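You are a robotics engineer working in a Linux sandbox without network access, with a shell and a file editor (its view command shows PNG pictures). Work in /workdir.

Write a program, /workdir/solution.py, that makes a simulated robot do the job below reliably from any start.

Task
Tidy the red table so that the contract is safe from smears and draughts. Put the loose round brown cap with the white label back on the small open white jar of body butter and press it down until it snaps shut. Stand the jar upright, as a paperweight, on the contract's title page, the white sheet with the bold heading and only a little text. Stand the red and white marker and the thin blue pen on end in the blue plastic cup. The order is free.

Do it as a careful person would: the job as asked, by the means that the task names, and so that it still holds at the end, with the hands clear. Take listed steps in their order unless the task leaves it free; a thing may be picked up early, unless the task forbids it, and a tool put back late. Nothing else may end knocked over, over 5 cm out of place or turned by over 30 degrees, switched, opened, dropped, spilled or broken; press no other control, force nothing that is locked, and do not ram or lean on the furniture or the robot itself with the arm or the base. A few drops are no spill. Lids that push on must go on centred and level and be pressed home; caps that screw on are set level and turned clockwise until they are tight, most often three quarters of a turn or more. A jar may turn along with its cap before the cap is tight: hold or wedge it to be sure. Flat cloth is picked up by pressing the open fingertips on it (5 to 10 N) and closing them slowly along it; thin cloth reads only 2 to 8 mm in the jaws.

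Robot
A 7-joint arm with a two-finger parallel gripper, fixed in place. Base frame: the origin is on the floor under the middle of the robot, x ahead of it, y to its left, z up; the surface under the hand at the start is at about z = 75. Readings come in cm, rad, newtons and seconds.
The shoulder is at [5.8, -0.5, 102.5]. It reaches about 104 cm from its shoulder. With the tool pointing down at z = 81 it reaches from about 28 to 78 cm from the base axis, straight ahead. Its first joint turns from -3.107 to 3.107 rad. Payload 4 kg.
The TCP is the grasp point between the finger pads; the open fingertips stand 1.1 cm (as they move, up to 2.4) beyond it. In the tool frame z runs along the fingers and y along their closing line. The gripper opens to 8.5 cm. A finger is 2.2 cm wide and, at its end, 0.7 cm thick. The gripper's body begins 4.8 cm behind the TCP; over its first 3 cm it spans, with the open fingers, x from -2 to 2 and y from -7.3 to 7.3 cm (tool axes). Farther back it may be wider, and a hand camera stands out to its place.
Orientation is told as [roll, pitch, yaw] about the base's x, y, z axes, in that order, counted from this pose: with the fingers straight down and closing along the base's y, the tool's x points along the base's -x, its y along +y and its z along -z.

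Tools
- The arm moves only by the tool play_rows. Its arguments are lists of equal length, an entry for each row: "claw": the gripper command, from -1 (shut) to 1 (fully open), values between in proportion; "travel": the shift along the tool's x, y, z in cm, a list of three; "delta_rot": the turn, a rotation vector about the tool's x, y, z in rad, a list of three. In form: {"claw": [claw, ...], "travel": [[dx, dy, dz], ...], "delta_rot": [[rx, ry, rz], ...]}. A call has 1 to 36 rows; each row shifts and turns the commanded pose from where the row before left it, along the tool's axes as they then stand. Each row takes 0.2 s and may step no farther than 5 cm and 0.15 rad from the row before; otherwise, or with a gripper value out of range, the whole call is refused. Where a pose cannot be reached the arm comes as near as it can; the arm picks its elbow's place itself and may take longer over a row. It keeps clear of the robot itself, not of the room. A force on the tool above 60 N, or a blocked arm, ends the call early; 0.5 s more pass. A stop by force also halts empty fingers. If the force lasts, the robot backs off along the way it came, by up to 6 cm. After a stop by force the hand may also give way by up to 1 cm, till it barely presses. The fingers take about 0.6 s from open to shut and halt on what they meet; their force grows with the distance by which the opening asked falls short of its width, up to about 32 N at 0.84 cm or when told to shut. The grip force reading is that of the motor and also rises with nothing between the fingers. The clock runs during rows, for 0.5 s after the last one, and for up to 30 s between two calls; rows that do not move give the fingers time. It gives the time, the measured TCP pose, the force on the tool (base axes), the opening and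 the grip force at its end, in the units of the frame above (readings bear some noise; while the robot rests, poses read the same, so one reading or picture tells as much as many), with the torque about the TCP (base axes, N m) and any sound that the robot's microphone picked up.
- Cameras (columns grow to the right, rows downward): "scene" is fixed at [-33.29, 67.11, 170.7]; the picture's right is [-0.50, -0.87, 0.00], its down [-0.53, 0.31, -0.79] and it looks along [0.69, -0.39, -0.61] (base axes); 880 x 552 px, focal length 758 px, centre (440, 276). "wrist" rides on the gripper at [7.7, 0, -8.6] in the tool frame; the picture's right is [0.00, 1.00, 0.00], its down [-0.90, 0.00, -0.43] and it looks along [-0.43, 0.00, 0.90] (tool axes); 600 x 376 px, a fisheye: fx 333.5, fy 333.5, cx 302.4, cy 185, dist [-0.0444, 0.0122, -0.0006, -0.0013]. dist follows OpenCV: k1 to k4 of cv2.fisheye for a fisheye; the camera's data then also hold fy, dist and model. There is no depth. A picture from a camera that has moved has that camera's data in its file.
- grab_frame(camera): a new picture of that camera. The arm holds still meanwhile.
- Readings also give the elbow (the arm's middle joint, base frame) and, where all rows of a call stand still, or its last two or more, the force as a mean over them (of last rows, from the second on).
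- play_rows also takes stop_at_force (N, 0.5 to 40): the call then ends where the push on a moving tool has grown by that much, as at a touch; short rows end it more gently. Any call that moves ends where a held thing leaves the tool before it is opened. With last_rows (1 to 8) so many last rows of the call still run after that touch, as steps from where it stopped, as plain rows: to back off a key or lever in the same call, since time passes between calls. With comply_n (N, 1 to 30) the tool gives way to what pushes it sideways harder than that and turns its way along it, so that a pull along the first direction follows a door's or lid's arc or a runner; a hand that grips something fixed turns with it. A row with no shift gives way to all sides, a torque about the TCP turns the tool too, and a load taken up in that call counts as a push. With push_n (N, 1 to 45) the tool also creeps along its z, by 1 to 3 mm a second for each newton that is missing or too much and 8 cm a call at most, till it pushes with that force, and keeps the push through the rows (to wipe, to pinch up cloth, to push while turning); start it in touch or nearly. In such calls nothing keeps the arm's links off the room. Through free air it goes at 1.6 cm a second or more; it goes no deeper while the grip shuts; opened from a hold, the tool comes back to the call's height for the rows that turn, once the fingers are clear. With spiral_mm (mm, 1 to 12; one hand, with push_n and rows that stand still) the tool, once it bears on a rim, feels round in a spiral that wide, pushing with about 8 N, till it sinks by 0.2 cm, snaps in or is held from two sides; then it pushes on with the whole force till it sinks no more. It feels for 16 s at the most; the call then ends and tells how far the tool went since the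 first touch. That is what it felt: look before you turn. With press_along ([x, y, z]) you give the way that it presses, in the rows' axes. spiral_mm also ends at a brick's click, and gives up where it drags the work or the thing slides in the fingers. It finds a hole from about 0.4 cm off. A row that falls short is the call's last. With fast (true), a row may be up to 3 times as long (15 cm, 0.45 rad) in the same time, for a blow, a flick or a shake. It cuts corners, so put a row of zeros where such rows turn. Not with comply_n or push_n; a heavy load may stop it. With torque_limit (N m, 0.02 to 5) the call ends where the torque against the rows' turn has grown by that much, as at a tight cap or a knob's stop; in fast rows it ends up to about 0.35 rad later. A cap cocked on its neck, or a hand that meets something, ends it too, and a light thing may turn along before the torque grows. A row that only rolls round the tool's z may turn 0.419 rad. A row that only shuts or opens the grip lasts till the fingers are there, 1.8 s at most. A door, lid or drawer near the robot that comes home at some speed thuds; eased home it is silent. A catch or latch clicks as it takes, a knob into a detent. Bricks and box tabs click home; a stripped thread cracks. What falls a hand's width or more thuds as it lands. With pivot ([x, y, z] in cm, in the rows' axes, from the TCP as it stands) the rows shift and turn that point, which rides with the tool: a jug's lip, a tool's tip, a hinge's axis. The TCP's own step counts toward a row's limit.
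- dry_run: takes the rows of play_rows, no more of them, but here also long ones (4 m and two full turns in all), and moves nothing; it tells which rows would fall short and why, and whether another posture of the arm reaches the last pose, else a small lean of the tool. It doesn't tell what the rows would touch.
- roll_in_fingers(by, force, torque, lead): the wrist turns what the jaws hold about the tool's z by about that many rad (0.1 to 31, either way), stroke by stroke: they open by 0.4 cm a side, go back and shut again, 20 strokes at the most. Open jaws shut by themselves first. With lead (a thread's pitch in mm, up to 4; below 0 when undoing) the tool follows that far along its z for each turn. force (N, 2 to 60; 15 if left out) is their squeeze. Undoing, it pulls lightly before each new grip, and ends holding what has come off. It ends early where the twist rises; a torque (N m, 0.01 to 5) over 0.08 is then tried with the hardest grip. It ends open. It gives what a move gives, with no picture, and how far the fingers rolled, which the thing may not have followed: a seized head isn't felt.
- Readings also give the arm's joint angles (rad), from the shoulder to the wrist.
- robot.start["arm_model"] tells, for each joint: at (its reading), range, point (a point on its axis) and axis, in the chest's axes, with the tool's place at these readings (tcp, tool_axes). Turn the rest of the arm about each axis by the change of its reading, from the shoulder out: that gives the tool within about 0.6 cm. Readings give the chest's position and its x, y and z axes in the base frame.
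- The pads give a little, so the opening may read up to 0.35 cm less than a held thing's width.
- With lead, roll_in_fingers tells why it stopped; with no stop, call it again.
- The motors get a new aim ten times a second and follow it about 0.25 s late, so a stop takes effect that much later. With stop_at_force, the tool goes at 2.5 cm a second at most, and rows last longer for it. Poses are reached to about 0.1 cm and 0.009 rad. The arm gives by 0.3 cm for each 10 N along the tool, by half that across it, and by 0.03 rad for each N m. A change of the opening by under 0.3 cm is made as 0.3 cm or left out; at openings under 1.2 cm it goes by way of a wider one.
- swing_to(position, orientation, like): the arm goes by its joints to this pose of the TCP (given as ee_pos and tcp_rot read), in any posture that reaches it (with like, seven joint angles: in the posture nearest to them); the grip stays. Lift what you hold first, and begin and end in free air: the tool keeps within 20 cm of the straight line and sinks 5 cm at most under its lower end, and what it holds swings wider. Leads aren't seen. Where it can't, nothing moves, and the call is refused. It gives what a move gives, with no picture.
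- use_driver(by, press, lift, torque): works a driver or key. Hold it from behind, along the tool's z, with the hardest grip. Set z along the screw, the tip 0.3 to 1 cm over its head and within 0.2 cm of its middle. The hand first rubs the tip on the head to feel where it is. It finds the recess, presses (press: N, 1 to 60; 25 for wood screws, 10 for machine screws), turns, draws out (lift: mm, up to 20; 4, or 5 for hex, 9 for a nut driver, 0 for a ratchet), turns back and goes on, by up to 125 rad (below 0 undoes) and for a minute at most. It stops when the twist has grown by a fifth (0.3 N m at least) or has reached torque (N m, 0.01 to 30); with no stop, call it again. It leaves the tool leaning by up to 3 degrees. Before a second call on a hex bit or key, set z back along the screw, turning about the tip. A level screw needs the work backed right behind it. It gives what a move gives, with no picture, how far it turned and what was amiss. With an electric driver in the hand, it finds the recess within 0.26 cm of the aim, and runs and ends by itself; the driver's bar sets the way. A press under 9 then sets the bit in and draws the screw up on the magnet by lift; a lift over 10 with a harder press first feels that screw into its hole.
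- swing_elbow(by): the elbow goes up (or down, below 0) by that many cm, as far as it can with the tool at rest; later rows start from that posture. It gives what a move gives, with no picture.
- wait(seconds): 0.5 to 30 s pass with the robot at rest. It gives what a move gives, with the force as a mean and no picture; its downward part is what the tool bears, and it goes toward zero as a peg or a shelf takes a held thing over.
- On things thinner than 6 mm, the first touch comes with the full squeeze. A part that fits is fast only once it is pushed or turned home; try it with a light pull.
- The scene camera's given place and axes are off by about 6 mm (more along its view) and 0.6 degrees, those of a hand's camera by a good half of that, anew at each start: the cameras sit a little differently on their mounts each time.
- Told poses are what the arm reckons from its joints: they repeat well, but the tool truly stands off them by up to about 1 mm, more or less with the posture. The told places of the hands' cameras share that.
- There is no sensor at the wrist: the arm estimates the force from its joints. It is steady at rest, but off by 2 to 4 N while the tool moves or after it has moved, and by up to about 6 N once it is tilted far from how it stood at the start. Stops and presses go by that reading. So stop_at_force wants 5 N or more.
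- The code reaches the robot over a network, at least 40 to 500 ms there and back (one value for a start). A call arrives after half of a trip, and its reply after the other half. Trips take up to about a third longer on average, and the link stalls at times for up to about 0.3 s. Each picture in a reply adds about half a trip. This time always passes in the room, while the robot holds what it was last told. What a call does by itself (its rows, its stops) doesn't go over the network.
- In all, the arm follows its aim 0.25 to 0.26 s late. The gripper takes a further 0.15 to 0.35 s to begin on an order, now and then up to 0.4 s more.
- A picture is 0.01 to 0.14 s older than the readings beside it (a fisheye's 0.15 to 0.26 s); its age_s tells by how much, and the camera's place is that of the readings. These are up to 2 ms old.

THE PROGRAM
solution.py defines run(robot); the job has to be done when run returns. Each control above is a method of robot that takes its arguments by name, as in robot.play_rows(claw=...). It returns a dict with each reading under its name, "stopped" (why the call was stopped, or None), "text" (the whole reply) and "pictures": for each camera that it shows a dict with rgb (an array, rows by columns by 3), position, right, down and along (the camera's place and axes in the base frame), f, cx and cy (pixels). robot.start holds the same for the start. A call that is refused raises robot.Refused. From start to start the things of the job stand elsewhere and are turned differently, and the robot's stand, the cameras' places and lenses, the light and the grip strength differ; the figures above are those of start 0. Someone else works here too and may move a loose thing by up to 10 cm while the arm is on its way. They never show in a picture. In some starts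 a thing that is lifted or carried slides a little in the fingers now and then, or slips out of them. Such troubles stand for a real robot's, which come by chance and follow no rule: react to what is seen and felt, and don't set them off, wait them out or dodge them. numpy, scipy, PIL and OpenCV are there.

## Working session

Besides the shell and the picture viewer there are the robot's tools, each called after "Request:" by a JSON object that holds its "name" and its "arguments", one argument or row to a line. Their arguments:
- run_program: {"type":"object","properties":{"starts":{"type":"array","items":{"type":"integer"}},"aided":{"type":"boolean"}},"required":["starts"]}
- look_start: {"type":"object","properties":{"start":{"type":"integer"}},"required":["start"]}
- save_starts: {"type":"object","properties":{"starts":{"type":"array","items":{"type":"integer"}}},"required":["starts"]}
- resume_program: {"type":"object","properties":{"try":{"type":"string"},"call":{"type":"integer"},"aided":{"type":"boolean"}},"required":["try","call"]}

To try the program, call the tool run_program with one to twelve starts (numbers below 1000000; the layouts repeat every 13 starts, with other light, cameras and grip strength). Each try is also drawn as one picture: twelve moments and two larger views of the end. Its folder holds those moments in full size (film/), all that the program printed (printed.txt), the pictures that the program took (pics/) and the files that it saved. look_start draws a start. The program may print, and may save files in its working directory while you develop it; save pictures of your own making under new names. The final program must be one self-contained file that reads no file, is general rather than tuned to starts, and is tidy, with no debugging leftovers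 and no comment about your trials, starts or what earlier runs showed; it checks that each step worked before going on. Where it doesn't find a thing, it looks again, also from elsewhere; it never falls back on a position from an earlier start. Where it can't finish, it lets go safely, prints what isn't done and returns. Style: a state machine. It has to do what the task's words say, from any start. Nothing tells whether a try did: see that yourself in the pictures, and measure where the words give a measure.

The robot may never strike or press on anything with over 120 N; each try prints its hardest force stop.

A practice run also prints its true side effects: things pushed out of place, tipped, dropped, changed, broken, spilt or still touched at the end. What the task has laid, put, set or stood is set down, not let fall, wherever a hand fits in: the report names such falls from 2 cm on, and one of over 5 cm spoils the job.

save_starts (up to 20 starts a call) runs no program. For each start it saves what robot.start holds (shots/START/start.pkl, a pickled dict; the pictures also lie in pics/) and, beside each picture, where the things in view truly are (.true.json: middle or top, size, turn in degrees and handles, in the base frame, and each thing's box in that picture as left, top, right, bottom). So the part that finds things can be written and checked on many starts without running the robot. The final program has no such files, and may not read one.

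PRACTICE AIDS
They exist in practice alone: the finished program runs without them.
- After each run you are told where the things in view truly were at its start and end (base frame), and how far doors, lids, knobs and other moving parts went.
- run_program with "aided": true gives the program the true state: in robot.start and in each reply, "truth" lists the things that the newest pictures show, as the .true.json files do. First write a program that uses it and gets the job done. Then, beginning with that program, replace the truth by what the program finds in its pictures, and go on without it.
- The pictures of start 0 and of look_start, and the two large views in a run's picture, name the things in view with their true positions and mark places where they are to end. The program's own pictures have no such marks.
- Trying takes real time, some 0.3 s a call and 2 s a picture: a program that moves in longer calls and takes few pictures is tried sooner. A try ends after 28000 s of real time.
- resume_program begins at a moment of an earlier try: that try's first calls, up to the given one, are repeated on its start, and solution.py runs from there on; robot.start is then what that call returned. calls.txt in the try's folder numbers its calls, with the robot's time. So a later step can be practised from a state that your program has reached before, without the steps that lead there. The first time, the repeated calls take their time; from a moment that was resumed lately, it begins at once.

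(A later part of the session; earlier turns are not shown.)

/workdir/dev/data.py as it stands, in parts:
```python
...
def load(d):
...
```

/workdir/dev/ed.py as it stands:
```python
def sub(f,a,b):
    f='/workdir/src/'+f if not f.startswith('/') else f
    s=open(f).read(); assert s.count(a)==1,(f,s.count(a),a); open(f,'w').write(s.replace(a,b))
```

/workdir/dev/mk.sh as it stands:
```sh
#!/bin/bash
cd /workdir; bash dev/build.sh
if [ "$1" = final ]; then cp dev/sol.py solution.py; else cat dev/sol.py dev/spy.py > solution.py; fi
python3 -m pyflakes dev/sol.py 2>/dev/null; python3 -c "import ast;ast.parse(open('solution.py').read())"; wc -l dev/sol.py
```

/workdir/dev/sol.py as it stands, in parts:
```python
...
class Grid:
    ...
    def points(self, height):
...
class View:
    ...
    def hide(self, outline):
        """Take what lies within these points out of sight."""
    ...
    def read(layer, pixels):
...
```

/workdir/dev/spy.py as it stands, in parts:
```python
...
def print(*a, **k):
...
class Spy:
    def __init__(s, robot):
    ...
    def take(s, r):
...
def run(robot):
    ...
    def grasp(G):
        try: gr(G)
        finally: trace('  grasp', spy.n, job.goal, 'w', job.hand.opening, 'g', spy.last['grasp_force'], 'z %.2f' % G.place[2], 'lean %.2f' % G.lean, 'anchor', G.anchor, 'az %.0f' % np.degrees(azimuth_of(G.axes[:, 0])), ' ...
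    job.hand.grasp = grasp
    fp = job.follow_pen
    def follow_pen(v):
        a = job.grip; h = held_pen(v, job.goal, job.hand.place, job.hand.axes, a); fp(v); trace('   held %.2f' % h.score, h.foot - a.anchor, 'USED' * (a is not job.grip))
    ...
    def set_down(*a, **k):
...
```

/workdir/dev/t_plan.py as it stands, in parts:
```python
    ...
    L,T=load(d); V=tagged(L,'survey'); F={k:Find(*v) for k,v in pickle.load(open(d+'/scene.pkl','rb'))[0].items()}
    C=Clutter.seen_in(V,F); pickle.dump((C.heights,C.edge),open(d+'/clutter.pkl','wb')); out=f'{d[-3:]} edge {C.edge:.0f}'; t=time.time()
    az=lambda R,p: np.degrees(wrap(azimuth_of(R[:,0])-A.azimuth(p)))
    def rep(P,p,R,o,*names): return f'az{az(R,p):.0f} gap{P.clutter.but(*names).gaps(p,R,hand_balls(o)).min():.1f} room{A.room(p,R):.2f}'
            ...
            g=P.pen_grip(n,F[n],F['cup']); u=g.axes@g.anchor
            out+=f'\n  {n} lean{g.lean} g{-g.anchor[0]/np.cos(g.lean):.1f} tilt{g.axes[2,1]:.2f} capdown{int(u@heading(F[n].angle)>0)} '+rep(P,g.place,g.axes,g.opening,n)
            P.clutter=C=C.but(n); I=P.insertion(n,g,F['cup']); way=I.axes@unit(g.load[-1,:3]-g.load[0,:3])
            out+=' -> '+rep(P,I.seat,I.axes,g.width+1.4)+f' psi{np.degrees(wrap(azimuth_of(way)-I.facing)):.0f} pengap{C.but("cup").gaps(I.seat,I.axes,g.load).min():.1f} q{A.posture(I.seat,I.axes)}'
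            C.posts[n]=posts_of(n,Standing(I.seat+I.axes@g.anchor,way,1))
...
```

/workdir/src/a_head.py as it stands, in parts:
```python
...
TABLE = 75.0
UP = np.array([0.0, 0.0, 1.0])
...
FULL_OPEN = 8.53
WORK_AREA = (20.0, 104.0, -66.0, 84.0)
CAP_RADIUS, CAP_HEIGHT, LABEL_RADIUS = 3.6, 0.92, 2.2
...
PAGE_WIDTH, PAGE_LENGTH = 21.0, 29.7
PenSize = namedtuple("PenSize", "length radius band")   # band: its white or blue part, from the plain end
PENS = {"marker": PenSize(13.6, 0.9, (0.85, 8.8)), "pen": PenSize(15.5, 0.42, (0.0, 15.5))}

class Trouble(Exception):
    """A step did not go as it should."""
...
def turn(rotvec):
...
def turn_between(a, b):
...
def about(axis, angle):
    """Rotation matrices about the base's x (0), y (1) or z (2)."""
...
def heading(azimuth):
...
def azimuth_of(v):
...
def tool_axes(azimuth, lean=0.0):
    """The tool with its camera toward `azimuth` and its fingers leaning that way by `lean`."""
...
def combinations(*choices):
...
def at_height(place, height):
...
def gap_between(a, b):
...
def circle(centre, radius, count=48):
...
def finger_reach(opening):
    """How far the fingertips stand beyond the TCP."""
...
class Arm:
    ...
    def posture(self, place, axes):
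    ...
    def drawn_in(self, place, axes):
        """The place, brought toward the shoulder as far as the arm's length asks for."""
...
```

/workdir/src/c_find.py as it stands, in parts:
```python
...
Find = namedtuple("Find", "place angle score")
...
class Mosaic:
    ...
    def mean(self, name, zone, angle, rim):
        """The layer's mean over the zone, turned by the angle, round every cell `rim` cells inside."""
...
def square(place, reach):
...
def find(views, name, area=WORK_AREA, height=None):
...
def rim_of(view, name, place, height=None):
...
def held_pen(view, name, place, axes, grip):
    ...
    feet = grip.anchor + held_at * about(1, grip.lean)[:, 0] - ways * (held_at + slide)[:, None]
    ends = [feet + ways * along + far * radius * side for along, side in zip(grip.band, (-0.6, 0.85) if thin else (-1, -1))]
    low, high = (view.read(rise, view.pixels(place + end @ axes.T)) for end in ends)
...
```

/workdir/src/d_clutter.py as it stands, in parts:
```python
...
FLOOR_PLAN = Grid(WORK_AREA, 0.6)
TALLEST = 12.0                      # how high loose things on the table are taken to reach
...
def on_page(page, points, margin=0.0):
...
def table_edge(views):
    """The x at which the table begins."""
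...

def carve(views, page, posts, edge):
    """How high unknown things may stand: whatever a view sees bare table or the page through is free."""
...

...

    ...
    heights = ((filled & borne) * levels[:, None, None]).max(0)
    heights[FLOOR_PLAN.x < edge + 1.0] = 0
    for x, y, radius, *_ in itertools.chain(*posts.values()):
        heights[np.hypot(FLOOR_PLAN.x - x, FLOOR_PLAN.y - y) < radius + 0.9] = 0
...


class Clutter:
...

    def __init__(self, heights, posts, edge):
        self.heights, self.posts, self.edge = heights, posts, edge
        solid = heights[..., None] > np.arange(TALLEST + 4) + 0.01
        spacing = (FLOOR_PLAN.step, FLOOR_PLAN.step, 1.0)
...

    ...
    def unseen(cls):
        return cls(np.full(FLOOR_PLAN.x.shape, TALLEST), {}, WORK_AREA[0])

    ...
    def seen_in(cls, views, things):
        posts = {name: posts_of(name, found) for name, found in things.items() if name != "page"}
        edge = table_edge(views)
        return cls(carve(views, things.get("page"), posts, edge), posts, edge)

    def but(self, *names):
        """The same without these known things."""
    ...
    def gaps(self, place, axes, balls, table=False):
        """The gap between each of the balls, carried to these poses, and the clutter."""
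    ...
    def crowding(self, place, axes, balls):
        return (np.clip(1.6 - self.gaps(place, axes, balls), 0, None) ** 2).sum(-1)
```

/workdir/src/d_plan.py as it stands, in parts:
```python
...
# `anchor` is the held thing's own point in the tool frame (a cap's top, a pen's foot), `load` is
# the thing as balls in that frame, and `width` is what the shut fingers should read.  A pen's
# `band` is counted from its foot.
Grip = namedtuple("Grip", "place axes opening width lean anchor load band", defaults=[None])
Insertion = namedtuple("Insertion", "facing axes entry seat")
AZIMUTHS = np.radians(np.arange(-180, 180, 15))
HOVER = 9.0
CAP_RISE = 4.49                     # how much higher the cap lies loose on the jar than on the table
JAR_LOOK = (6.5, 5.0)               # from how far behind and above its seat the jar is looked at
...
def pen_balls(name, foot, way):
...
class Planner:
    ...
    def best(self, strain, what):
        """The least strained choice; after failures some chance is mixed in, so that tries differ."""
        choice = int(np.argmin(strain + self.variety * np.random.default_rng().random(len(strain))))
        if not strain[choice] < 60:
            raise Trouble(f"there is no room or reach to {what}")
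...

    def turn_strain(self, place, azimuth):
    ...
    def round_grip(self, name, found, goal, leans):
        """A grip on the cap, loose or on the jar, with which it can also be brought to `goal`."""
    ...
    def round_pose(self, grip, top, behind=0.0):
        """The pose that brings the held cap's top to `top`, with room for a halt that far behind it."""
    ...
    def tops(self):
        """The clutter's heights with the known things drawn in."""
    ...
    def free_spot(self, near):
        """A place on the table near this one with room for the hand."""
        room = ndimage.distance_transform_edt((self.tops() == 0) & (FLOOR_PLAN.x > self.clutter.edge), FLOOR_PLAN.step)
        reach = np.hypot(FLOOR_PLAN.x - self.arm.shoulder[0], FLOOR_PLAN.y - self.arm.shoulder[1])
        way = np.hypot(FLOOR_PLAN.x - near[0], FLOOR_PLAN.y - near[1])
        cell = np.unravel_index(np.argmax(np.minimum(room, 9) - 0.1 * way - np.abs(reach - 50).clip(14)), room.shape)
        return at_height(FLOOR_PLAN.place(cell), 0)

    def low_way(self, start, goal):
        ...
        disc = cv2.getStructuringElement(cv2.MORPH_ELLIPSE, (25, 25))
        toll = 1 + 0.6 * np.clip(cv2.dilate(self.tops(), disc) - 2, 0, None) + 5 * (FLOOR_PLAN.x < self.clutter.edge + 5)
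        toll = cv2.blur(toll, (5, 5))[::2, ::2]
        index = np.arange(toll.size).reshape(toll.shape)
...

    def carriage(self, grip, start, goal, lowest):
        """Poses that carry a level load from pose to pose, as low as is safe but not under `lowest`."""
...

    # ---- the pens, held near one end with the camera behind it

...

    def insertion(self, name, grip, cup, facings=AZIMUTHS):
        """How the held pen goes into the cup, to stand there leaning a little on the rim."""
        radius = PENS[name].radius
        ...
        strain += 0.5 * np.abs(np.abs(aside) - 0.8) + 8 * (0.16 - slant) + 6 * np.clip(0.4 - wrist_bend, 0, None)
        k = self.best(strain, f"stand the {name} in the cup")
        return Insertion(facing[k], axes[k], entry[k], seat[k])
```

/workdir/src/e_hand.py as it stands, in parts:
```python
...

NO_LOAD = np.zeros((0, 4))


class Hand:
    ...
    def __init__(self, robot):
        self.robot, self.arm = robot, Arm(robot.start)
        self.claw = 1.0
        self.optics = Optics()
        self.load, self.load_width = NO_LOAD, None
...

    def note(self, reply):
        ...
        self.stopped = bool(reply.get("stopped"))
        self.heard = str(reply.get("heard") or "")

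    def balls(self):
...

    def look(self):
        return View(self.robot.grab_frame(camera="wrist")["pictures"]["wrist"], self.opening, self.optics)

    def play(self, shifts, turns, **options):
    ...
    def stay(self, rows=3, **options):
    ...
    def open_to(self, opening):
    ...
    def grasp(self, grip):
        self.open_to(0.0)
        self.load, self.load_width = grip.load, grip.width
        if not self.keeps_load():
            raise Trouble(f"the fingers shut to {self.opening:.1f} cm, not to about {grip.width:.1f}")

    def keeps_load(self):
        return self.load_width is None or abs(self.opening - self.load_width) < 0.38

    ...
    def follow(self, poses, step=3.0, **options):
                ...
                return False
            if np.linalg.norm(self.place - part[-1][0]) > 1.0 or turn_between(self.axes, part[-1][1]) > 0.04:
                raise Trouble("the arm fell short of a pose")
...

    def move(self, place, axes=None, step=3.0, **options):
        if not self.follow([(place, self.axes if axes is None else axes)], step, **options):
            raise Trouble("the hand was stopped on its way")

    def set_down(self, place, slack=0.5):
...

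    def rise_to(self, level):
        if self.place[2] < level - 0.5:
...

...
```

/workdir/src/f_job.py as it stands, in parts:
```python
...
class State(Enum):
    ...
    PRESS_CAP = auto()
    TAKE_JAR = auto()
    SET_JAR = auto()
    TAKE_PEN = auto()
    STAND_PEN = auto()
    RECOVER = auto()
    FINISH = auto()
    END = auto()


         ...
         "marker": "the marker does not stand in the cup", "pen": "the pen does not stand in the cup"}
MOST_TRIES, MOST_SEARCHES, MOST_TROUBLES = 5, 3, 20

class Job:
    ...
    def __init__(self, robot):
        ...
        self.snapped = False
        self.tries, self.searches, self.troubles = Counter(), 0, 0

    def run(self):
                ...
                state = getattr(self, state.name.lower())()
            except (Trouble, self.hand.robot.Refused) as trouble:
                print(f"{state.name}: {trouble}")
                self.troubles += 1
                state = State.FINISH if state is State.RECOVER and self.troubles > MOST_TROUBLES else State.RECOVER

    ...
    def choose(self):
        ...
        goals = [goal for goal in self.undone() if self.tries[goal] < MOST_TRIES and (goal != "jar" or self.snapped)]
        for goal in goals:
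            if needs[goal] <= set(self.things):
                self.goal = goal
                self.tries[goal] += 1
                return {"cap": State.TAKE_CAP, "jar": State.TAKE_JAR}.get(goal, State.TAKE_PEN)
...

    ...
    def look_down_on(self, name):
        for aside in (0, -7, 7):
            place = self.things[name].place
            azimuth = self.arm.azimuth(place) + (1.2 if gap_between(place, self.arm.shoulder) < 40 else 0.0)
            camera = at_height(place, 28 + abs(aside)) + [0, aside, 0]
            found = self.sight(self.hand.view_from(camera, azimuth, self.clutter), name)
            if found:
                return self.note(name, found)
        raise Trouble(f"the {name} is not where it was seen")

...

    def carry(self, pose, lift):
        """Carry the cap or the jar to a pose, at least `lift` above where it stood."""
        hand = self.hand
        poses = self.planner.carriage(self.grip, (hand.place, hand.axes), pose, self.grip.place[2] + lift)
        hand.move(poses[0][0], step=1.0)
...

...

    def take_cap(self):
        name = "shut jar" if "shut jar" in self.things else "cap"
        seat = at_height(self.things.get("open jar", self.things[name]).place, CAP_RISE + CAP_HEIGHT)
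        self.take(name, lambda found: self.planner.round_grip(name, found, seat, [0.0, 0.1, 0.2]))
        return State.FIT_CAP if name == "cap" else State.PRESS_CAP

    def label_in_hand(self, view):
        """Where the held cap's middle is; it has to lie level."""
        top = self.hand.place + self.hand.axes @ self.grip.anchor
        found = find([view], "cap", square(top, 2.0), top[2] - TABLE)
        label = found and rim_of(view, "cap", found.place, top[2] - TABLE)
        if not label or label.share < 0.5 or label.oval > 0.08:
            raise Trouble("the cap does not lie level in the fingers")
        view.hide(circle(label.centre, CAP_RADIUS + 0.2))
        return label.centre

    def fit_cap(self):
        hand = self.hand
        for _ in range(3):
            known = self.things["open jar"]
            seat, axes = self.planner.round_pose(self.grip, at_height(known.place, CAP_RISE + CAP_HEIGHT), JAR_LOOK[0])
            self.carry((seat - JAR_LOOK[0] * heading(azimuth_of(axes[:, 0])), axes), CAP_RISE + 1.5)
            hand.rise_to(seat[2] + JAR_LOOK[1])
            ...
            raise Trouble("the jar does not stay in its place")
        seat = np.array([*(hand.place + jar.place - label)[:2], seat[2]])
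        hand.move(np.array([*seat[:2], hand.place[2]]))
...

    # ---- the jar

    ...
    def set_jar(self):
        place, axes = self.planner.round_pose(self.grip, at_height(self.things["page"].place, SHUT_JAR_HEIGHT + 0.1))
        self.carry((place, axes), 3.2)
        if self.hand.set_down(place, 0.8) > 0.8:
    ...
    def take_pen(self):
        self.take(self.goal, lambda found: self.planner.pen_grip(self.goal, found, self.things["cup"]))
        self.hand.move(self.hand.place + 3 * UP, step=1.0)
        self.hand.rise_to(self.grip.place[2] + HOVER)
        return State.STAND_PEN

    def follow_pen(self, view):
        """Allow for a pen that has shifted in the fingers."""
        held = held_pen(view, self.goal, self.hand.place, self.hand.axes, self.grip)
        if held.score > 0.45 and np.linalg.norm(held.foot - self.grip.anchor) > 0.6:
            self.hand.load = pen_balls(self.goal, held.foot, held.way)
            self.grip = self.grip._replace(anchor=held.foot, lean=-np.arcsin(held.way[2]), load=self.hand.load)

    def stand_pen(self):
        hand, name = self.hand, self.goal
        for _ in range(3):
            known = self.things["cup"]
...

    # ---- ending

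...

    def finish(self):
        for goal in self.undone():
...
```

Request:
{"name": "resume_program", "arguments": {
  "try": "014_start2",
  "call": 44
}}

```text
start 2: the program ran to its end; ended at 109 s after 8 calls; force stops 0; side effects: none; picture: runs/015_start2/film.png
truly, at the start (base frame, cm): body butter jar middle [58.8, 6.7, 77.5], turned -154.0 degrees; title contract sheet middle [65.2, 48.5, 75.1], its own corners [[62.9, 30.5, 75.1], [81.4, 40.3, 75.1], [67.5, 66.5, 75.1], [49.0, 56.7, 75.0]], 100% lying open; marker pen middle [75.6, -6.0, 75.9], turned -99.0 degrees; cup blue top [82.1, 17.4, 75.9], turned -6.0 degrees; pen middle [56.0, -41.5, 75.4], turned 37.0 degrees; mirror middle [50.8, 31.8, 76.1], turned 22.0 degrees; middle contract sheet middle [65.6, 48.7, 75.1], its own corners [[62.0, 30.9, 75.1], [81.2, 39.4, 75.1], [69.2, 66.5, 75.0], [50.0, 58.0, 75.0]], 100% lying open; last contract sheet middle [66.2, 49.0, 75.0], its own corners [[65.5, 30.8, 75.0], [83.1, 42.3, 75.0], [66.9, 67.2, 75.0], [49.3, 55.7, 75.0]], 100% lying open; jar cap middle [52.0, -6.0, 75.5], turned 0.0 degrees
truly, at the end (base frame, cm): body butter jar middle [58.7, 6.7, 77.5], turned -154.0 degrees; title contract sheet middle [65.2, 48.5, 75.1], its own corners [[62.9, 30.5, 75.1], [81.4, 40.3, 75.1], [67.5, 66.5, 75.1], [49.0, 56.7, 75.0]], 100% lying open; marker pen middle [75.6, -6.0, 75.9], turned -99.0 degrees; cup blue top [82.1, 17.4, 75.9], turned -6.0 degrees; pen middle [56.0, -41.5, 75.4], turned 37.0 degrees; jar cap middle [58.7, 6.7, 79.8], turned 5.0 degrees; plastic cup middle [82.1, 17.4, 78.8], turned -6.0 degrees; mirror middle [50.8, 31.8, 76.1], turned 22.0 degrees; wrapped toilet roll middle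 [88.0, 0.0, 79.9], turned -15.0 degrees; plain toilet roll middle [75.0, -24.0, 79.9], turned -150.0 degrees; tissue strip middle [92.0, 26.5, 75.0], its own corners [[77.2, 21.1, 75.0], [107.2, 22.1, 75.0], [106.8, 31.9, 75.0], [76.8, 30.9, 75.0]], 100% lying open; wrapped toilet roll middle [100.0, 2.0, 79.9], turned -65.0 degrees; wrapped toilet roll middle [100.0, 14.0, 79.9], turned -40.0 degrees; plain toilet roll middle [87.0, -24.5, 79.9], turned -80.0 degrees; middle contract sheet middle [65.6, 48.7, 75.1], its own corners [[62.0, 30.9, 75.1], [81.2, 39.4, 75.1], [69.2, 66.5, 75.0], [50.0, 58.0, 75.0]], 100% lying open; last contract sheet middle [66.2, 49.0, 75.0], its own corners [[65.5, 30.8, 75.0], [83.1, 42.3, 75.0], [66.9, 67.2, 75.0], [49.3, 55.7, 75.0]], 100% lying open
{'push_n': 4} (0, 0, 0) [58.8, 6.7, 81.19] [0.2, -0.9, 3.8] [0.35, -0.88, 3.09] 7.16 None
{'push_n': 6} (0, 0, 0) [58.83, 6.7, 81.18] [1.1, -0.5, 5.3] [-0.29, -0.67, 5.85] 7.16 None
{'push_n': 8} (0, 0, 0) [58.82, 6.7, 81.18] [0.6, -0.8, 8.0] [0.51, -0.66, 7.56] 7.16 None
{'push_n': 10} (0, 0, 0) [58.83, 6.7, 81.17] [0.2, -0.7, 9.6] [0.18, -0.85, 9.28] 7.16 None
{'push_n': 12} (0, 0, 0) [58.82, 6.68, 81.07] [-1.4, -0.8, 10.4] [-0.92, -0.82, 10.93] 7.16 snap
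{'push_n': 2} (0, 0, 0) [58.72, 6.68, 81.08] [-1.1, -0.4, 3.1] [-0.27, -0.33, 3.81] 7.16 None
{} (0, 0, 0) [58.73, 6.69, 80.95] [0.4, -0.8, 0.7] [0.15, -0.74, 1.26] 8.52 None
{} (0, 0, -1) [58.77, 6.68, 86.08] [0.8, -0.8, -0.8] None 8.52 None
```

```bash
cd /workdir; cat > solution.py <<'EOF'
import numpy as np
def run(robot):
    def rows(n, t=(0,0,0), claw=-1, **k):
        r = robot.play_rows(claw=[claw]*n, travel=[list(t)]*n, delta_rot=[[0,0,0]]*n, **k)
        c = [(x['centre'], x['tilt']) for x in r.get('truth', []) or [] if x['name'] in ('jar cap',)]
        print(k, t, r['ee_pos'], r['wrist_force'], r['gripper_width'], r.get('heard'), c)
        return r
    def look():
        r = robot.grab_frame(camera='scene'); print([(x['centre'], x['tilt']) for x in r['truth'] if x['name'] in ('jar cap', 'body butter jar')])
    rows(2, (0,0,-0.5)); rows(1, (0.4,0,0)); rows(12, (0,0,0.12), stop_at_force=5); look()
    rows(3, claw=0.8); rows(3, claw=1); look()
    rows(4, (-0.1,0,-1.1), claw=1); rows(3); rows(25, (0,0,0.12), stop_at_force=5); look()
    for f in (13, 18, 25, 35):
        if rows(5, push_n=f).get('heard'): break
    look()
    rows(5, (0,0,-1)); look()
EOF
```

```text
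(no output)
```

Request:
{"name": "resume_program", "arguments": {
  "try": "014_start2",
  "call": 44,
  "aided": true
}}

```text
start 2: the program ran to its end; ended at 122 s after 18 calls; force stops 0; side effects: none; picture: runs/016_start2/film.png
truly, at the start (base frame, cm): body butter jar middle [58.8, 6.7, 77.5], turned -154.0 degrees; title contract sheet middle [65.2, 48.5, 75.1], its own corners [[62.9, 30.5, 75.1], [81.4, 40.3, 75.1], [67.5, 66.5, 75.1], [49.0, 56.7, 75.0]], 100% lying open; marker pen middle [75.6, -6.0, 75.9], turned -99.0 degrees; cup blue top [82.1, 17.4, 75.9], turned -6.0 degrees; pen middle [56.0, -41.5, 75.4], turned 37.0 degrees; mirror middle [50.8, 31.8, 76.1], turned 22.0 degrees; middle contract sheet middle [65.6, 48.7, 75.1], its own corners [[62.0, 30.9, 75.1], [81.2, 39.4, 75.1], [69.2, 66.5, 75.0], [50.0, 58.0, 75.0]], 100% lying open; last contract sheet middle [66.2, 49.0, 75.0], its own corners [[65.5, 30.8, 75.0], [83.1, 42.3, 75.0], [66.9, 67.2, 75.0], [49.3, 55.7, 75.0]], 100% lying open; jar cap middle [52.0, -6.0, 75.5], turned 0.0 degrees
truly, at the end (base frame, cm): body butter jar middle [58.8, 6.7, 77.5], turned -155.0 degrees; title contract sheet middle [65.2, 48.5, 75.1], its own corners [[62.9, 30.5, 75.1], [81.4, 40.3, 75.1], [67.5, 66.5, 75.1], [49.0, 56.7, 75.0]], 100% lying open; marker pen middle [75.6, -6.0, 75.9], turned -99.0 degrees; cup blue top [82.1, 17.4, 75.9], turned -6.0 degrees; pen middle [56.0, -41.5, 75.4], turned 37.0 degrees; jar cap middle [59.3, 6.7, 80.2], turned 6.0 degrees; plastic cup middle [82.1, 17.4, 78.8], turned -6.0 degrees; mirror middle [50.8, 31.8, 76.1], turned 22.0 degrees; wrapped toilet roll middle [88.0, 0.0, 79.9], turned -15.0 degrees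; plain toilet roll middle [75.0, -24.0, 79.9], turned -150.0 degrees; tissue strip middle [92.0, 26.5, 75.0], its own corners [[77.2, 21.1, 75.0], [107.2, 22.1, 75.0], [106.8, 31.9, 75.0], [76.8, 30.9, 75.0]], 100% lying open; wrapped toilet roll middle [100.0, 2.0, 79.9], turned -65.0 degrees; wrapped toilet roll middle [100.0, 14.0, 79.9], turned -40.0 degrees; plain toilet roll middle [87.0, -24.5, 79.9], turned -80.0 degrees; middle contract sheet middle [65.6, 48.7, 75.1], its own corners [[62.0, 30.9, 75.1], [81.2, 39.4, 75.1], [69.2, 66.5, 75.0], [50.0, 58.0, 75.0]], 100% lying open; last contract sheet middle [66.2, 49.0, 75.0], its own corners [[65.5, 30.8, 75.0], [83.1, 42.3, 75.0], [66.9, 67.2, 75.0], [49.3, 55.7, 75.0]], 100% lying open
{} (0, 0, -0.5) [58.74, 6.7, 82.22] [1.0, -1.9, -0.9] 7.16 None [([58.7, 6.7, 81.0], 0)]
{} (0.4, 0, 0) [59.11, 6.7, 82.17] [1.4, -1.0, 0.1] 7.16 None [([59.1, 6.7, 80.9], 0)]
{'stop_at_force': 5} (0, 0, 0.12) [59.19, 6.73, 81.41] [0.5, -0.2, 1.2] 7.16 None [([59.2, 6.7, 80.2], 8)]
[([58.8, 6.7, 77.5], 0), ([59.2, 6.7, 80.2], 8)]
{} (0, 0, 0) [59.18, 6.63, 81.43] [1.0, -0.3, -0.2] 7.68 None [([59.2, 6.7, 80.2], 8)]
{} (0, 0, 0) [59.17, 6.72, 81.4] [0.6, 0.0, -0.5] 8.52 None [([59.2, 6.7, 80.2], 8)]
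[([58.8, 6.7, 77.5], 0), ([59.2, 6.7, 80.2], 8)]
{} (-0.1, 0, -1.1) [58.78, 6.64, 85.88] [1.3, -1.2, -0.1] 8.52 None [([59.2, 6.7, 80.2], 8)]
{} (0, 0, 0) [58.75, 6.65, 85.76] [1.3, -1.8, 0.0] 0.0 None [([59.2, 6.7, 80.2], 8)]
{'stop_at_force': 5} (0, 0, 0.12) [58.79, 6.68, 83.26] [0.4, -0.2, 1.2] 0.0 None [([59.2, 6.7, 80.2], 8)]
[([58.8, 6.7, 77.5], 0), ([59.2, 6.7, 80.2], 8)]
{'push_n': 13} (0, 0, 0) [58.85, 6.68, 83.18] [-2.1, 0.2, 13.7] 0.0 None [([59.3, 6.7, 80.1], 8)]
{'push_n': 18} (0, 0, 0) [58.89, 6.69, 83.17] [-2.5, -0.6, 18.3] 0.0 None [([59.3, 6.7, 80.1], 8)]
{'push_n': 25} (0, 0, 0) [58.94, 6.72, 83.14] [-4.1, -0.9, 25.0] 0.0 None [([59.4, 6.7, 80.1], 8)]
{'push_n': 35} (0, 0, 0) [59.03, 6.72, 83.14] [-6.0, -1.1, 36.2] 0.0 None [([59.5, 6.7, 80.1], 8)]
[([58.8, 6.7, 77.4], 0), ([59.5, 6.7, 80.1], 8)]
{} (0, 0, -1) [58.76, 6.68, 86.03] [-0.3, -1.0, -0.2] 0.0 None [([59.3, 6.7, 80.2], 8)]
[([58.8, 6.7, 77.5], 0), ([59.3, 6.7, 80.2], 8)]
```

```bash
cd /workdir/dev; python3 - <<'EOF'
from ed import sub
sub('a_head.py','''# band: its white or blue part, from the plain end
PENS = {"marker": PenSize(13.6, 0.9, (0.85, 8.8)), "pen": PenSize(15.5, 0.42, (0.0, 15.5))}''','''# band: its white or blue part, from the cap's end
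PENS = {"marker": PenSize(13.6, 0.9, (4.8, 12.75)), "pen": PenSize(15.5, 0.42, (0.0, 15.5))}''')
sub('c_find.py','zip(grip.band,','zip(PENS[name].band,')
sub('d_plan.py','''is what the shut fingers should read.  A pen's
# `band` is counted from its foot.
Grip = namedtuple("Grip", "place axes opening width lean anchor load band", defaults=[None])''','''is what the shut fingers should read.  A grip
# that is `makeshift` serves only to lay a pen somewhere better.
Grip = namedtuple("Grip", "place axes opening width lean anchor load makeshift", defaults=[False])''')
s=open('../src/d_plan.py').read()
a=s.index("    # ---- the pens, held near"); b=s.index("    def insertion(")
s=s[:a]+'''    # ---- the pens, stood up with the cap down: that end is the heavier, and its clip spoils a grip

    def pen_poses(self, name, middle, angle, length, lean, tilt, facing):
        """Poses that grip a lying pen `length` from its foot, the foot's place and the poses' strain."""
        size, way = PENS[name], heading(angle)
        axes = turn(way * tilt[:, None]) @ tool_axes(facing, -lean)
        foot = middle + size.radius * UP + way * size.length / 2
        opening = 2 * (size.radius + PEN_PLAY)
        corner = 0.95 * np.abs(np.sin(lean)) + (opening / 2 + 0.3) * np.abs(np.sin(tilt))
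        depth = (size.radius - corner) / -axes[:, 2, 2] - finger_reach(opening)
        places = foot - way * length[:, None] + axes[..., 2] * depth[:, None]
        strain = self.strain([places, places + 4 * UP, places + HOVER * UP], axes, opening, self.clutter.but(name))
        return places, axes, foot, strain + 10 * np.abs(tilt) + self.turn_strain(places, facing)

    def pen_grip(self, name, found, cup):
        """A grip near the plain end, with the camera behind that; or else a makeshift one."""
        size = PENS[name]
        tilts = size.radius * np.array([0, -0.17, 0.17, -0.34, 0.34])
        proper = combinations(size.length - np.array([3.2, 2.2, 4.4]), [PEN_LEAN, 0.2, 0.38], tilts[:3], [np.pi], [0])
        others = combinations(np.linspace(7.0, size.length - 2, 4), [0, -0.25, 0.25], tilts, [np.pi, 0], [1])
        length, lean, tilt, facing, makeshift = np.hstack([proper, others])
        angle = np.full_like(length, found.angle)
        places, axes, feet, strain = self.pen_poses(name, found.place, angle, length, lean, tilt, angle + facing)
        strain += np.where(makeshift, 3 + 2 * self.variety + 0.15 * np.abs(length - size.length / 2) + np.abs(lean),
                           4 * np.abs(lean - PEN_LEAN) + 0.3 * np.abs(length - length[0]))
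        while True:
            k = self.best(strain, f"take the {name}")
            anchor = (feet[k] - places[k]) @ axes[k]
            grip = Grip(places[k], axes[k], 2 * (size.radius + PEN_PLAY), 2 * size.radius, lean[k], anchor,
                        pen_balls(name, anchor, -heading(found.angle) @ axes[k]), bool(makeshift[k]))
            if grip.makeshift or self.insertions(name, grip, cup)[0].min() < MOST_STRAIN:
                return grip
            strain[(lean == lean[k]) & (length == length[k])] = np.inf

    def lay_pose(self, name, grip):
        """The pose that lays the held pen on a free spot, turned so that it is easy to take again."""
        spot, middle = self.free_spot(grip.place), grip.load[:, :3].mean(0)
        axes = about(2, AZIMUTHS) @ grip.axes
        places = (spot - axes @ middle) * [1, 1, 0] + grip.place[2] * UP
        angle, alike = azimuth_of(axes @ (grip.anchor - middle)), np.ones_like(AZIMUTHS)
        strain = self.pen_poses(name, spot, angle, (PENS[name].length - 3.2) * alike, PEN_LEAN * alike, 0 * alike,
                                angle + np.pi)[3]
        strain += self.strain([places, places + HOVER * UP], axes, grip.opening, self.clutter)
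        k = self.best(strain + self.turn_strain(places, azimuth_of(axes[..., 0])), f"lay the {name} down")
        return places[k], axes[k]

'''+s[b:]
open('../src/d_plan.py','w').write(s)
sub('d_plan.py','''    def insertion(self, name, grip, cup, facings=AZIMUTHS):
        """How the held pen goes into the cup, to stand there leaning a little on the rim."""''','''    def insertions(self, name, grip, cup, facings=AZIMUTHS):
        """Ways for the held pen into the cup, to stand there leaning a little on the rim, and their strain."""''')
sub('d_plan.py','''        k = self.best(strain, f"stand the {name} in the cup")
        return Insertion(facing[k], axes[k], entry[k], seat[k])''','''        return strain, Insertion(facing, axes, entry, seat)

    def insertion(self, name, grip, cup, facings=AZIMUTHS):
        strain, ways = self.insertions(name, grip, cup, facings)
        k = self.best(strain, f"stand the {name} in the cup")
        return Insertion(*(part[k] for part in ways))''')
sub('d_plan.py','if not strain[choice] < 60:','if not strain[choice] < MOST_STRAIN:')
sub('d_plan.py','''HOVER = 9.0
''','''MOST_STRAIN = 60.0
HOVER = 9.0
PEN_LEAN, PEN_PLAY = 0.3, 1.0       # the fingers' lean toward a pen's foot, and their play on either side of it
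''')
sub('d_plan.py','''        """A place on the table near this one with room for the hand."""
        room = ndimage.distance_transform_edt((self.tops() == 0) & (FLOOR_PLAN.x > self.clutter.edge), FLOOR_PLAN.step)''','''        """A place on the bare table near this one with room for the hand."""
        room = ndimage.distance_transform_edt((self.tops() == 0) & self.clutter.ground, FLOOR_PLAN.step)''')
sub('d_plan.py','''np.minimum(room, 9) - 0.1 * way''','''np.minimum(room, 10) - 0.1 * way''')
sub('d_plan.py',''' + 5 * (FLOOR_PLAN.x < self.clutter.edge + 5)
''','''
        toll += 5 * (np.hypot(FLOOR_PLAN.x - self.arm.shoulder[0], FLOOR_PLAN.y - self.arm.shoulder[1]) < 32)
        toll += 3 * ~cv2.erode(self.clutter.table.astype(np.uint8), disc).astype(bool)
''')
# clutter
sub('d_clutter.py','''    def __init__(self, heights, posts, edge):
        self.heights, self.posts, self.edge = heights, posts, edge
''','''    def __init__(self, heights, posts, table, ground):
        """`table` marks the cells over the table, `ground` those of them where a thing may be laid."""
        self.heights, self.posts, self.table, self.ground = heights, posts, table, ground
''')
sub('d_clutter.py','''        return cls(np.full(FLOOR_PLAN.x.shape, TALLEST), {}, WORK_AREA[0])''','''        nowhere = np.zeros(FLOOR_PLAN.x.shape, bool)
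        return cls(np.full(FLOOR_PLAN.x.shape, TALLEST), {}, nowhere, nowhere)''')
sub('d_clutter.py','''        edge = table_edge(views)
        return cls(carve(views, things.get("page"), posts, edge), posts, edge)''','''        page, table = things.get("page"), FLOOR_PLAN.x > table_edge(views)
        ground = table & ~on_page(page, FLOOR_PLAN.points(0), 2.5) if page else table
        return cls(carve(views, page, posts, table), posts, table, ground)''')
sub('d_clutter.py','def carve(views, page, posts, edge):','def carve(views, page, posts, table):')
sub('d_clutter.py','    heights[FLOOR_PLAN.x < edge + 1.0] = 0\n','    heights[~table] = 0\n')
# hand
sub('e_hand.py','''    def look(self):
''','''    def look(self):
        self.note(self.robot.wait(seconds=0.5))             # a picture is a little older than its pose
''')
sub('e_hand.py','''            if np.linalg.norm(self.place - part[-1][0]) > 1.0 or turn_between(self.axes, part[-1][1]) > 0.04:''','''            if np.linalg.norm(self.place - part[-1][0]) > 2.0 or turn_between(self.axes, part[-1][1]) > 0.08:''')
sub('e_hand.py','''        if not self.follow([(place, self.axes if axes is None else axes)], step, **options):
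            raise Trouble("the hand was stopped on its way")
''','''        axes = self.axes if axes is None else axes
        for tolerance in (0.3, 0.8):
            if not self.follow([(place, axes)], step, **options):
                raise Trouble("the hand was stopped on its way")
            if np.linalg.norm(self.place - place) < tolerance:
                return
        raise Trouble("the arm fell short of a pose")
''')
sub('e_hand.py','''        self.heard = str(reply.get("heard") or "")
''','''        self.heard += str(reply.get("heard") or "")
''')
sub('e_hand.py','''        self.claw = 1.0
''','''        self.claw, self.heard = 1.0, ""
''')
sub('e_hand.py','''    def rise_to(''','''    def press(self, forces, deepest):
        """Push down, harder and harder, until a snap is heard or the hand sinks to that level; then ease off."""
        down = (-UP @ self.axes).tolist()
        for force in forces:
            if "snap" not in self.heard and self.place[2] > deepest:
                self.stay(5, push_n=force, press_along=down)
        self.stay(7, push_n=2, press_along=down)
        return "snap" in self.heard

    def rise_to(''')
# job
s=open('../src/f_job.py').read()
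a=s.index("    def take_cap(self):"); b=s.index("    def fit_cap(self):")
s=s[:a]+'''    def take_cap(self):
        """Take the cap off the table, or off the jar if it lies loose on that."""
        name, jar = ("shut jar", "shut jar") if "shut jar" in self.things else ("cap", "open jar")
        seat = at_height(self.things[jar].place, CAP_RISE + CAP_HEIGHT)
        self.take(name, lambda found: self.planner.round_grip(name, found, seat, [0.0, 0.1, 0.2]))
        self.note("open jar", self.things[jar])
        return State.FIT_CAP

    def label_in_hand(self, view):
        """Where the middle of the held cap's top is; the cap has to lie level."""
        top = self.hand.place + self.hand.axes @ self.grip.anchor
        found = find([view], "cap", square(top, 2.0), top[2] - TABLE)
        label = found and rim_of(view, "cap", found.place, top[2] - TABLE)
        if not label or label.share < 0.5 or label.oval > 0.08:
            raise Trouble("the cap does not lie level in the fingers")
        view.hide(circle(label.centre, CAP_RADIUS + 0.2))
        return view.place + (label.centre - view.place) * LABEL_RADIUS / label.radius

'''+s[b:]
a=s.index("        seat = np.array([*(hand.place + jar.place - label)"); b=s.index("    # ---- the jar")
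s=s[:a]+'''        seat = hand.place + at_height(jar.place, CAP_RISE + CAP_HEIGHT) - label
        hand.move(np.array([*seat[:2], hand.place[2]]))
        hand.heard = ""
        if abs(hand.set_down(seat, 0.8)) > 0.8:
            raise Trouble("the cap did not come to lie on the jar")
        return State.PRESS_CAP

    def press_cap(self):
        """Press the cap home as it is held; if it slides in the fingers, press with their tips."""
        hand = self.hand
        deepest = hand.place[2] - 1.0
        self.snapped = hand.press((14, 19, 25), deepest)
        if not self.snapped and hand.place[2] > deepest:
            raise Trouble("the cap did not snap")
        self.leave(FULL_OPEN)
        return State.SURVEY if self.snapped else State.TAP_CAP

    def tap_cap(self):
        hand = self.hand
        hand.open_to(0.0)
        top = at_height(self.things["open jar"].place, CAP_RISE + CAP_HEIGHT)
        touch = top - hand.axes[:, 2] * finger_reach(0.0)
        hand.move(np.array([*touch[:2], hand.place[2]]))
        self.snapped = abs(hand.set_down(touch, 0.8)) < 0.8 and hand.press((15, 22, 30), touch[2] - 1.0)
        self.leave(0.0)
        return State.SURVEY

'''+s[b:]
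a=s.index("        self.hand.move(self.hand.place + 3 * UP, step=1.0)"); b=s.index("    def follow_pen")
s=s[:a]+'''        self.hand.move(self.hand.place + 3 * UP, step=1.0)
        self.hand.rise_to(self.grip.place[2] + HOVER)
        return State.LAY_PEN if self.grip.makeshift else State.STAND_PEN

    def lay_pen(self):
        hand = self.hand
        place, axes = self.planner.lay_pose(self.goal, self.grip)
        hand.travel(self.arm.drawn_in(place + HOVER * UP, axes), axes, self.clutter)
        hand.move(place + 4 * UP)
        hand.set_down(place - 0.1 * UP, 0.8)
        self.leave(self.grip.opening)
        return State.SURVEY

'''+s[b:]
a=s.index("    # ---- ending"); b=s.index("    def finish(self):")
s=s[:a]+'''    # ---- setbacks and the end

    def put_aside(self):
        """Set the held cap or jar on a free spot; the height at which it touches tells which it is."""
        hand = self.hand
        hand.move(hand.place + 1.5 * UP)
        place, axes = self.planner.round_pose(self.grip, at_height(self.planner.free_spot(hand.place), CAP_HEIGHT))
        self.carry((place, axes), place[2] + CAP_RISE + 3)
        hand.move(place + (CAP_RISE + 1.2) * UP)
        self.snapped = hand.set_down(place, CAP_RISE + 1.0) > CAP_RISE - 1.0
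        self.leave(FULL_OPEN)
        return State.SURVEY

    def recover(self):
        hand = self.hand
        hand.stay()
        if hand.load_width and hand.opening > 0.4:
            hand.load_width = hand.opening
            self.setbacks += 1
            if self.setbacks > MOST_SETBACKS:
                return State.LET_GO
            if self.goal not in PENS:
                return State.PUT_ASIDE
            hand.rise_to(TABLE + 24)
            return State.LAY_PEN
        hand.release(min(hand.opening + 1.5, FULL_OPEN))
        hand.rise_to(TABLE + 22)
        hand.open_to(FULL_OPEN)
        return State.SURVEY

    def let_go(self):
        """The last resort: lower the load straight down till it touches, and leave it there."""
        hand = self.hand
        hand.load_width = None
        hand.follow([(at_height(hand.place, 1.0), hand.axes)], 0.4, stop_at_force=7)
        self.leave(min(hand.opening + 1.5, FULL_OPEN))
        return State.SURVEY

'''+s[b:]
open('../src/f_job.py','w').write(s)
sub('f_job.py','''    TAKE_JAR = auto()
''','''    TAP_CAP = auto()
    TAKE_JAR = auto()
''')
sub('f_job.py','''    RECOVER = auto()
''','''    LAY_PEN = auto()
    RECOVER = auto()
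    PUT_ASIDE = auto()
    LET_GO = auto()
''')
sub('f_job.py','MOST_TRIES, MOST_SEARCHES, MOST_TROUBLES = 5, 3, 20','MOST_TRIES, MOST_SEARCHES, MOST_SETBACKS, MOST_TROUBLES = 7, 3, 3, 30')
sub('f_job.py','self.tries, self.searches, self.troubles = Counter(), 0, 0','self.tries, self.searches, self.setbacks, self.troubles = Counter(), 0, 0, 0')
sub('f_job.py','''            except (Trouble, self.hand.robot.Refused) as trouble:''','''            except (Trouble, ValueError, self.hand.robot.Refused) as trouble:''')
sub('f_job.py','''                state = State.FINISH if state is State.RECOVER and self.troubles > MOST_TROUBLES else State.RECOVER''','''                state = State.RECOVER if self.troubles < MOST_TROUBLES + MOST_SETBACKS + 3 else State.FINISH''')
sub('f_job.py','''        for goal in goals:
''','''        for goal in goals if self.troubles < MOST_TROUBLES else []:
''')
sub('f_job.py','''                self.goal = goal
''','''                self.goal, self.setbacks = goal, 0
''')
sub('f_job.py','''    def carry(self, pose, lift):
        """Carry the cap or the jar to a pose, at least `lift` above where it stood."""
        hand = self.hand
        poses = self.planner.carriage(self.grip, (hand.place, hand.axes), pose, self.grip.place[2] + lift)''','''    def carry(self, pose, lowest):
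        """Carry the cap or the jar to above a pose, with the TCP no lower than `lowest`."""
        hand = self.hand
        poses = self.planner.carriage(self.grip, (hand.place, hand.axes), pose, lowest)''')
sub('f_job.py','axes), CAP_RISE + 1.5)','axes), seat[2] + 1.5)')
sub('f_job.py','self.carry((place, axes), 3.2)','self.carry((place, axes), place[2] + 3.1)')
sub('f_job.py','''        for aside in (0, -7, 7):
            place = self.things[name].place
''','''        """Renew a thing's place from straight above it."""
        misses = 0
        for _ in range(5):
            place, aside = self.things[name].place, (0, -7, 7)[misses % 3]
''')
sub('f_job.py','''            if found:
                return self.note(name, found)
        raise''','''            misses = 0 if found else misses + 1
            if found:
                self.note(name, found)
                if gap_between(found.place, place) < 2.5:
                    return
        raise''')
sub('e_hand.py','''        self.open_to(0.0)
        self.load, self.load_width = grip.load, grip.width
        if not self.keeps_load():
            raise Trouble(f"the fingers shut to {self.opening:.1f} cm, not to about {grip.width:.1f}")
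''','''        self.open_to(0.0)
        if abs(self.opening - grip.width) > WIDTH_PLAY:
            raise Trouble(f"the fingers shut to {self.opening:.1f} cm, not to about {grip.width:.1f}")
        self.load, self.load_width = grip.load, grip.width
''')
sub('e_hand.py','abs(self.opening - self.load_width) < 0.38','abs(self.opening - self.load_width) < WIDTH_PLAY')
sub('e_hand.py','''NO_LOAD = np.zeros((0, 4))
''','''NO_LOAD = np.zeros((0, 4))
WIDTH_PLAY = 0.38
''')
sub('/workdir/dev/spy.py',"""'capdown' if isinstance(G.band, np.ndarray) else '')""","""'MAKESHIFT' if G.makeshift else '')""")
s=open('t_plan.py').read()
s=s.replace("pickle.dump((C.heights,C.edge),open(d+'/clutter.pkl','wb')); out=f'{d[-3:]} edge {C.edge:.0f}'","out=f'{d[-3:]}'")
s=s.replace("""            P.clutter=C=C.but(n); I=""","""            if g.makeshift:
                P.clutter=C=C.but(n); p,R=P.lay_pose(n,g); m=p+R@g.load[:,:3].mean(0); f=Find(at_height(m,0),azimuth_of(p+R@g.anchor-m),1); out+=f' MAKESHIFT {F[n].place[:2]} to {m[:2]} '+rep(P,p,R,g.opening)
                g=P.pen_grip(n,f,F['cup']); out+=f' again {g.makeshift} '+rep(P,g.place,g.axes,g.opening,n)
            P.clutter=C=C.but(n); I=""").replace(" capdown{int(u@heading(F[n].angle)>0)}","").replace(" q{A.posture(I.seat,I.axes)}","")
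open('t_plan.py','w').write(s)
EOF
bash mk.sh; python3 t_plan.py | grep -v "cap lean" | cut -c1-200
```

```text
1426 dev/sol.py
104
  marker lean0.3 g10.4 tilt0.00 az104 gap1.0 room0.50 -> az-13 gap2.4 room0.50 psi46 pengap2.2
  pen lean0.3 g12.3 tilt0.00 az-65 gap1.3 room0.50 -> az-54 gap2.1 room0.50 psi-46 pengap1.2 0.6
105
  marker lean-0.25 g-8.5 tilt0.00 az85 gap1.2 room0.50 MAKESHIFT [72.34 -2.12] to [60.2 13.2] az-100 gap6.0 room0.50 again False az78 gap2.1 room0.50 -> az-30 gap2.4 room0.50 psi46 pengap9.4
  pen lean0.3 g12.3 tilt0.00 az-148 gap8.8 room0.50 -> az58 gap1.5 room0.43 psi46 pengap0.9 0.7
106
  marker lean0.0 g7.0 tilt0.00 az85 gap2.1 room0.40 MAKESHIFT [75.57 -5.65] to [69.8 -4.8] az85 gap6.5 room0.50 again False az82 gap4.1 room0.50 -> az-11 gap2.4 room0.50 psi-46 pengap3.9
  pen lean0.3 g12.3 tilt0.00 az-99 gap9.9 room0.50 -> az15 gap1.6 room0.50 psi46 pengap1.0 0.7
107
  marker lean0.3 g10.4 tilt0.00 az-173 gap2.4 room0.46 -> az28 gap2.4 room0.50 psi-46 pengap3.9
  pen lean0.3 g12.3 tilt0.00 az-145 gap13.0 room0.50 -> az-61 gap1.5 room0.48 psi-46 pengap0.9 0.6
108
  marker lean0.3 g9.2 tilt0.00 az92 gap1.5 room0.50 -> az-26 gap1.2 room0.46 psi46 pengap10.9
  pen lean0.3 g12.3 tilt0.00 az132 gap16.9 room0.19 -> az-83 gap1.8 room0.42 psi-46 pengap1.5 0.7
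109
  marker lean0.2 g9.2 tilt0.00 az-171 gap1.1 room0.42 -> az21 gap1.2 room0.50 psi-46 pengap3.2
  pen lean0.3 g12.3 tilt0.00 az136 gap8.0 room0.50 -> az-63 gap1.5 room0.50 psi-46 pengap0.9 0.6
110
  marker lean0.3 g9.2 tilt0.00 az29 gap1.3 room0.50 -> az-5 gap1.2 room0.50 psi-46 pengap2.4
  pen lean0.3 g12.3 tilt0.00 az175 gap8.5 room0.46 -> az36 gap2.1 room0.50 psi46 pengap1.2 0.6
111
  marker lean0.3 g10.4 tilt0.00 az-119 gap2.0 room0.50 -> az-14 gap2.4 room0.50 psi-46 pengap3.2
  pen lean0.3 g12.3 tilt0.00 az-109 gap2.0 room0.41 -> az13 gap1.6 room0.50 psi46 pengap1.0 0.6
112
  marker lean0.3 g10.4 tilt0.00 az154 gap5.8 room0.50 -> az-9 gap2.4 room0.50 psi-46 pengap1.3
  pen lean0.3 g12.3 tilt0.00 az-176 gap16.4 room0.46 -> az17 gap1.6 room0.50 psi46 pengap1.0 0.6
113
  marker lean0.2 g9.2 tilt0.15 az66 gap1.1 room0.50 -> az-11 gap1.3 room0.50 psi46 pengap2.1
  pen lean0.25 g-7.0 tilt0.00 az-67 gap2.0 room0.47 MAKESHIFT [ 60.55 -36.02] to [ 56. -39.] az101 gap1.1 room0.50 again False az-74 gap9.4 room0.50 -> az-57 gap2.1 room0.50 psi-46 pengap1.2 0.6
114
  marker lean0.0 g7.0 tilt0.00 az-24 gap0.9 room0.50 MAKESHIFT [61.61 10.34] to [60.2  6.6] az-35 gap4.8 room0.50 again False az-33 gap2.5 room0.50 -> az25 gap2.4 room0.49 psi-46 pengap2.4
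  pen lean0.3 g12.3 tilt0.00 az99 gap3.4 room0.50 -> az-64 gap1.5 room0.45 psi-46 pengap0.9 0.6
115
  marker lean-0.25 g-7.0 tilt0.30 az16 gap1.9 room0.50 MAKESHIFT [80.35 -8.12] to [69.8 -4.2] az-47 gap5.9 room0.50 again False az127 gap8.4 room0.50 -> az-16 gap2.0 room0.50 psi-46 pengap1.6
  pen lean0.3 g12.3 tilt0.00 az129 gap12.0 room0.50 -> az11 gap1.6 room0.50 psi46 pengap1.0 0.6
116
  marker lean0.2 g9.2 tilt0.00 az-80 gap0.2 room0.50 -> az15 gap1.2 room0.50 psi-46 pengap6.4
  pen lean0.3 g12.3 tilt0.00 az117 gap18.0 room0.19 -> az61 gap2.1 room0.50 psi46 pengap1.2 0.6
```

```bash
cd /workdir/dev; python3 - <<'EOF'
from ed import sub
sub('d_clutter.py','''        return (np.clip(1.6 - self.gaps(place, axes, balls), 0, None) ** 2).sum(-1)''','''        gaps = self.gaps(place, axes, balls)
        return ((1.6 - gaps).clip(0) ** 2 + 12 * (0.7 - gaps).clip(0) ** 2).sum(-1)''')
EOF
bash mk.sh; python3 t_plan.py | grep  "TROUBLE\|MAKESHIFT" | cut -c1-100
```

```text
1427 dev/sol.py
  marker lean-0.25 g-8.5 tilt0.00 az85 gap1.2 room0.50 MAKESHIFT [72.34 -2.12] to [60.2 13.2] az-100
  marker lean0.0 g7.0 tilt0.00 az85 gap2.1 room0.40 MAKESHIFT [75.57 -5.65] to [69.8 -4.8] az85 gap6
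  pen lean0.25 g-7.0 tilt0.00 az-67 gap2.0 room0.47 MAKESHIFT [ 60.55 -36.02] to [ 56. -39.] az101 g
  marker lean0.0 g7.0 tilt0.00 az-24 gap0.9 room0.50 MAKESHIFT [61.61 10.34] to [60.2  6.6] az-35 ga
  marker lean-0.25 g-7.0 tilt0.30 az16 gap1.9 room0.50 MAKESHIFT [80.35 -8.12] to [69.8 -4.2] az-47 
  marker lean0.0 g7.0 tilt0.00 az-83 gap4.6 room0.50 MAKESHIFT [60.18  0.21] to [60.2  0. ] az-22 ga
```

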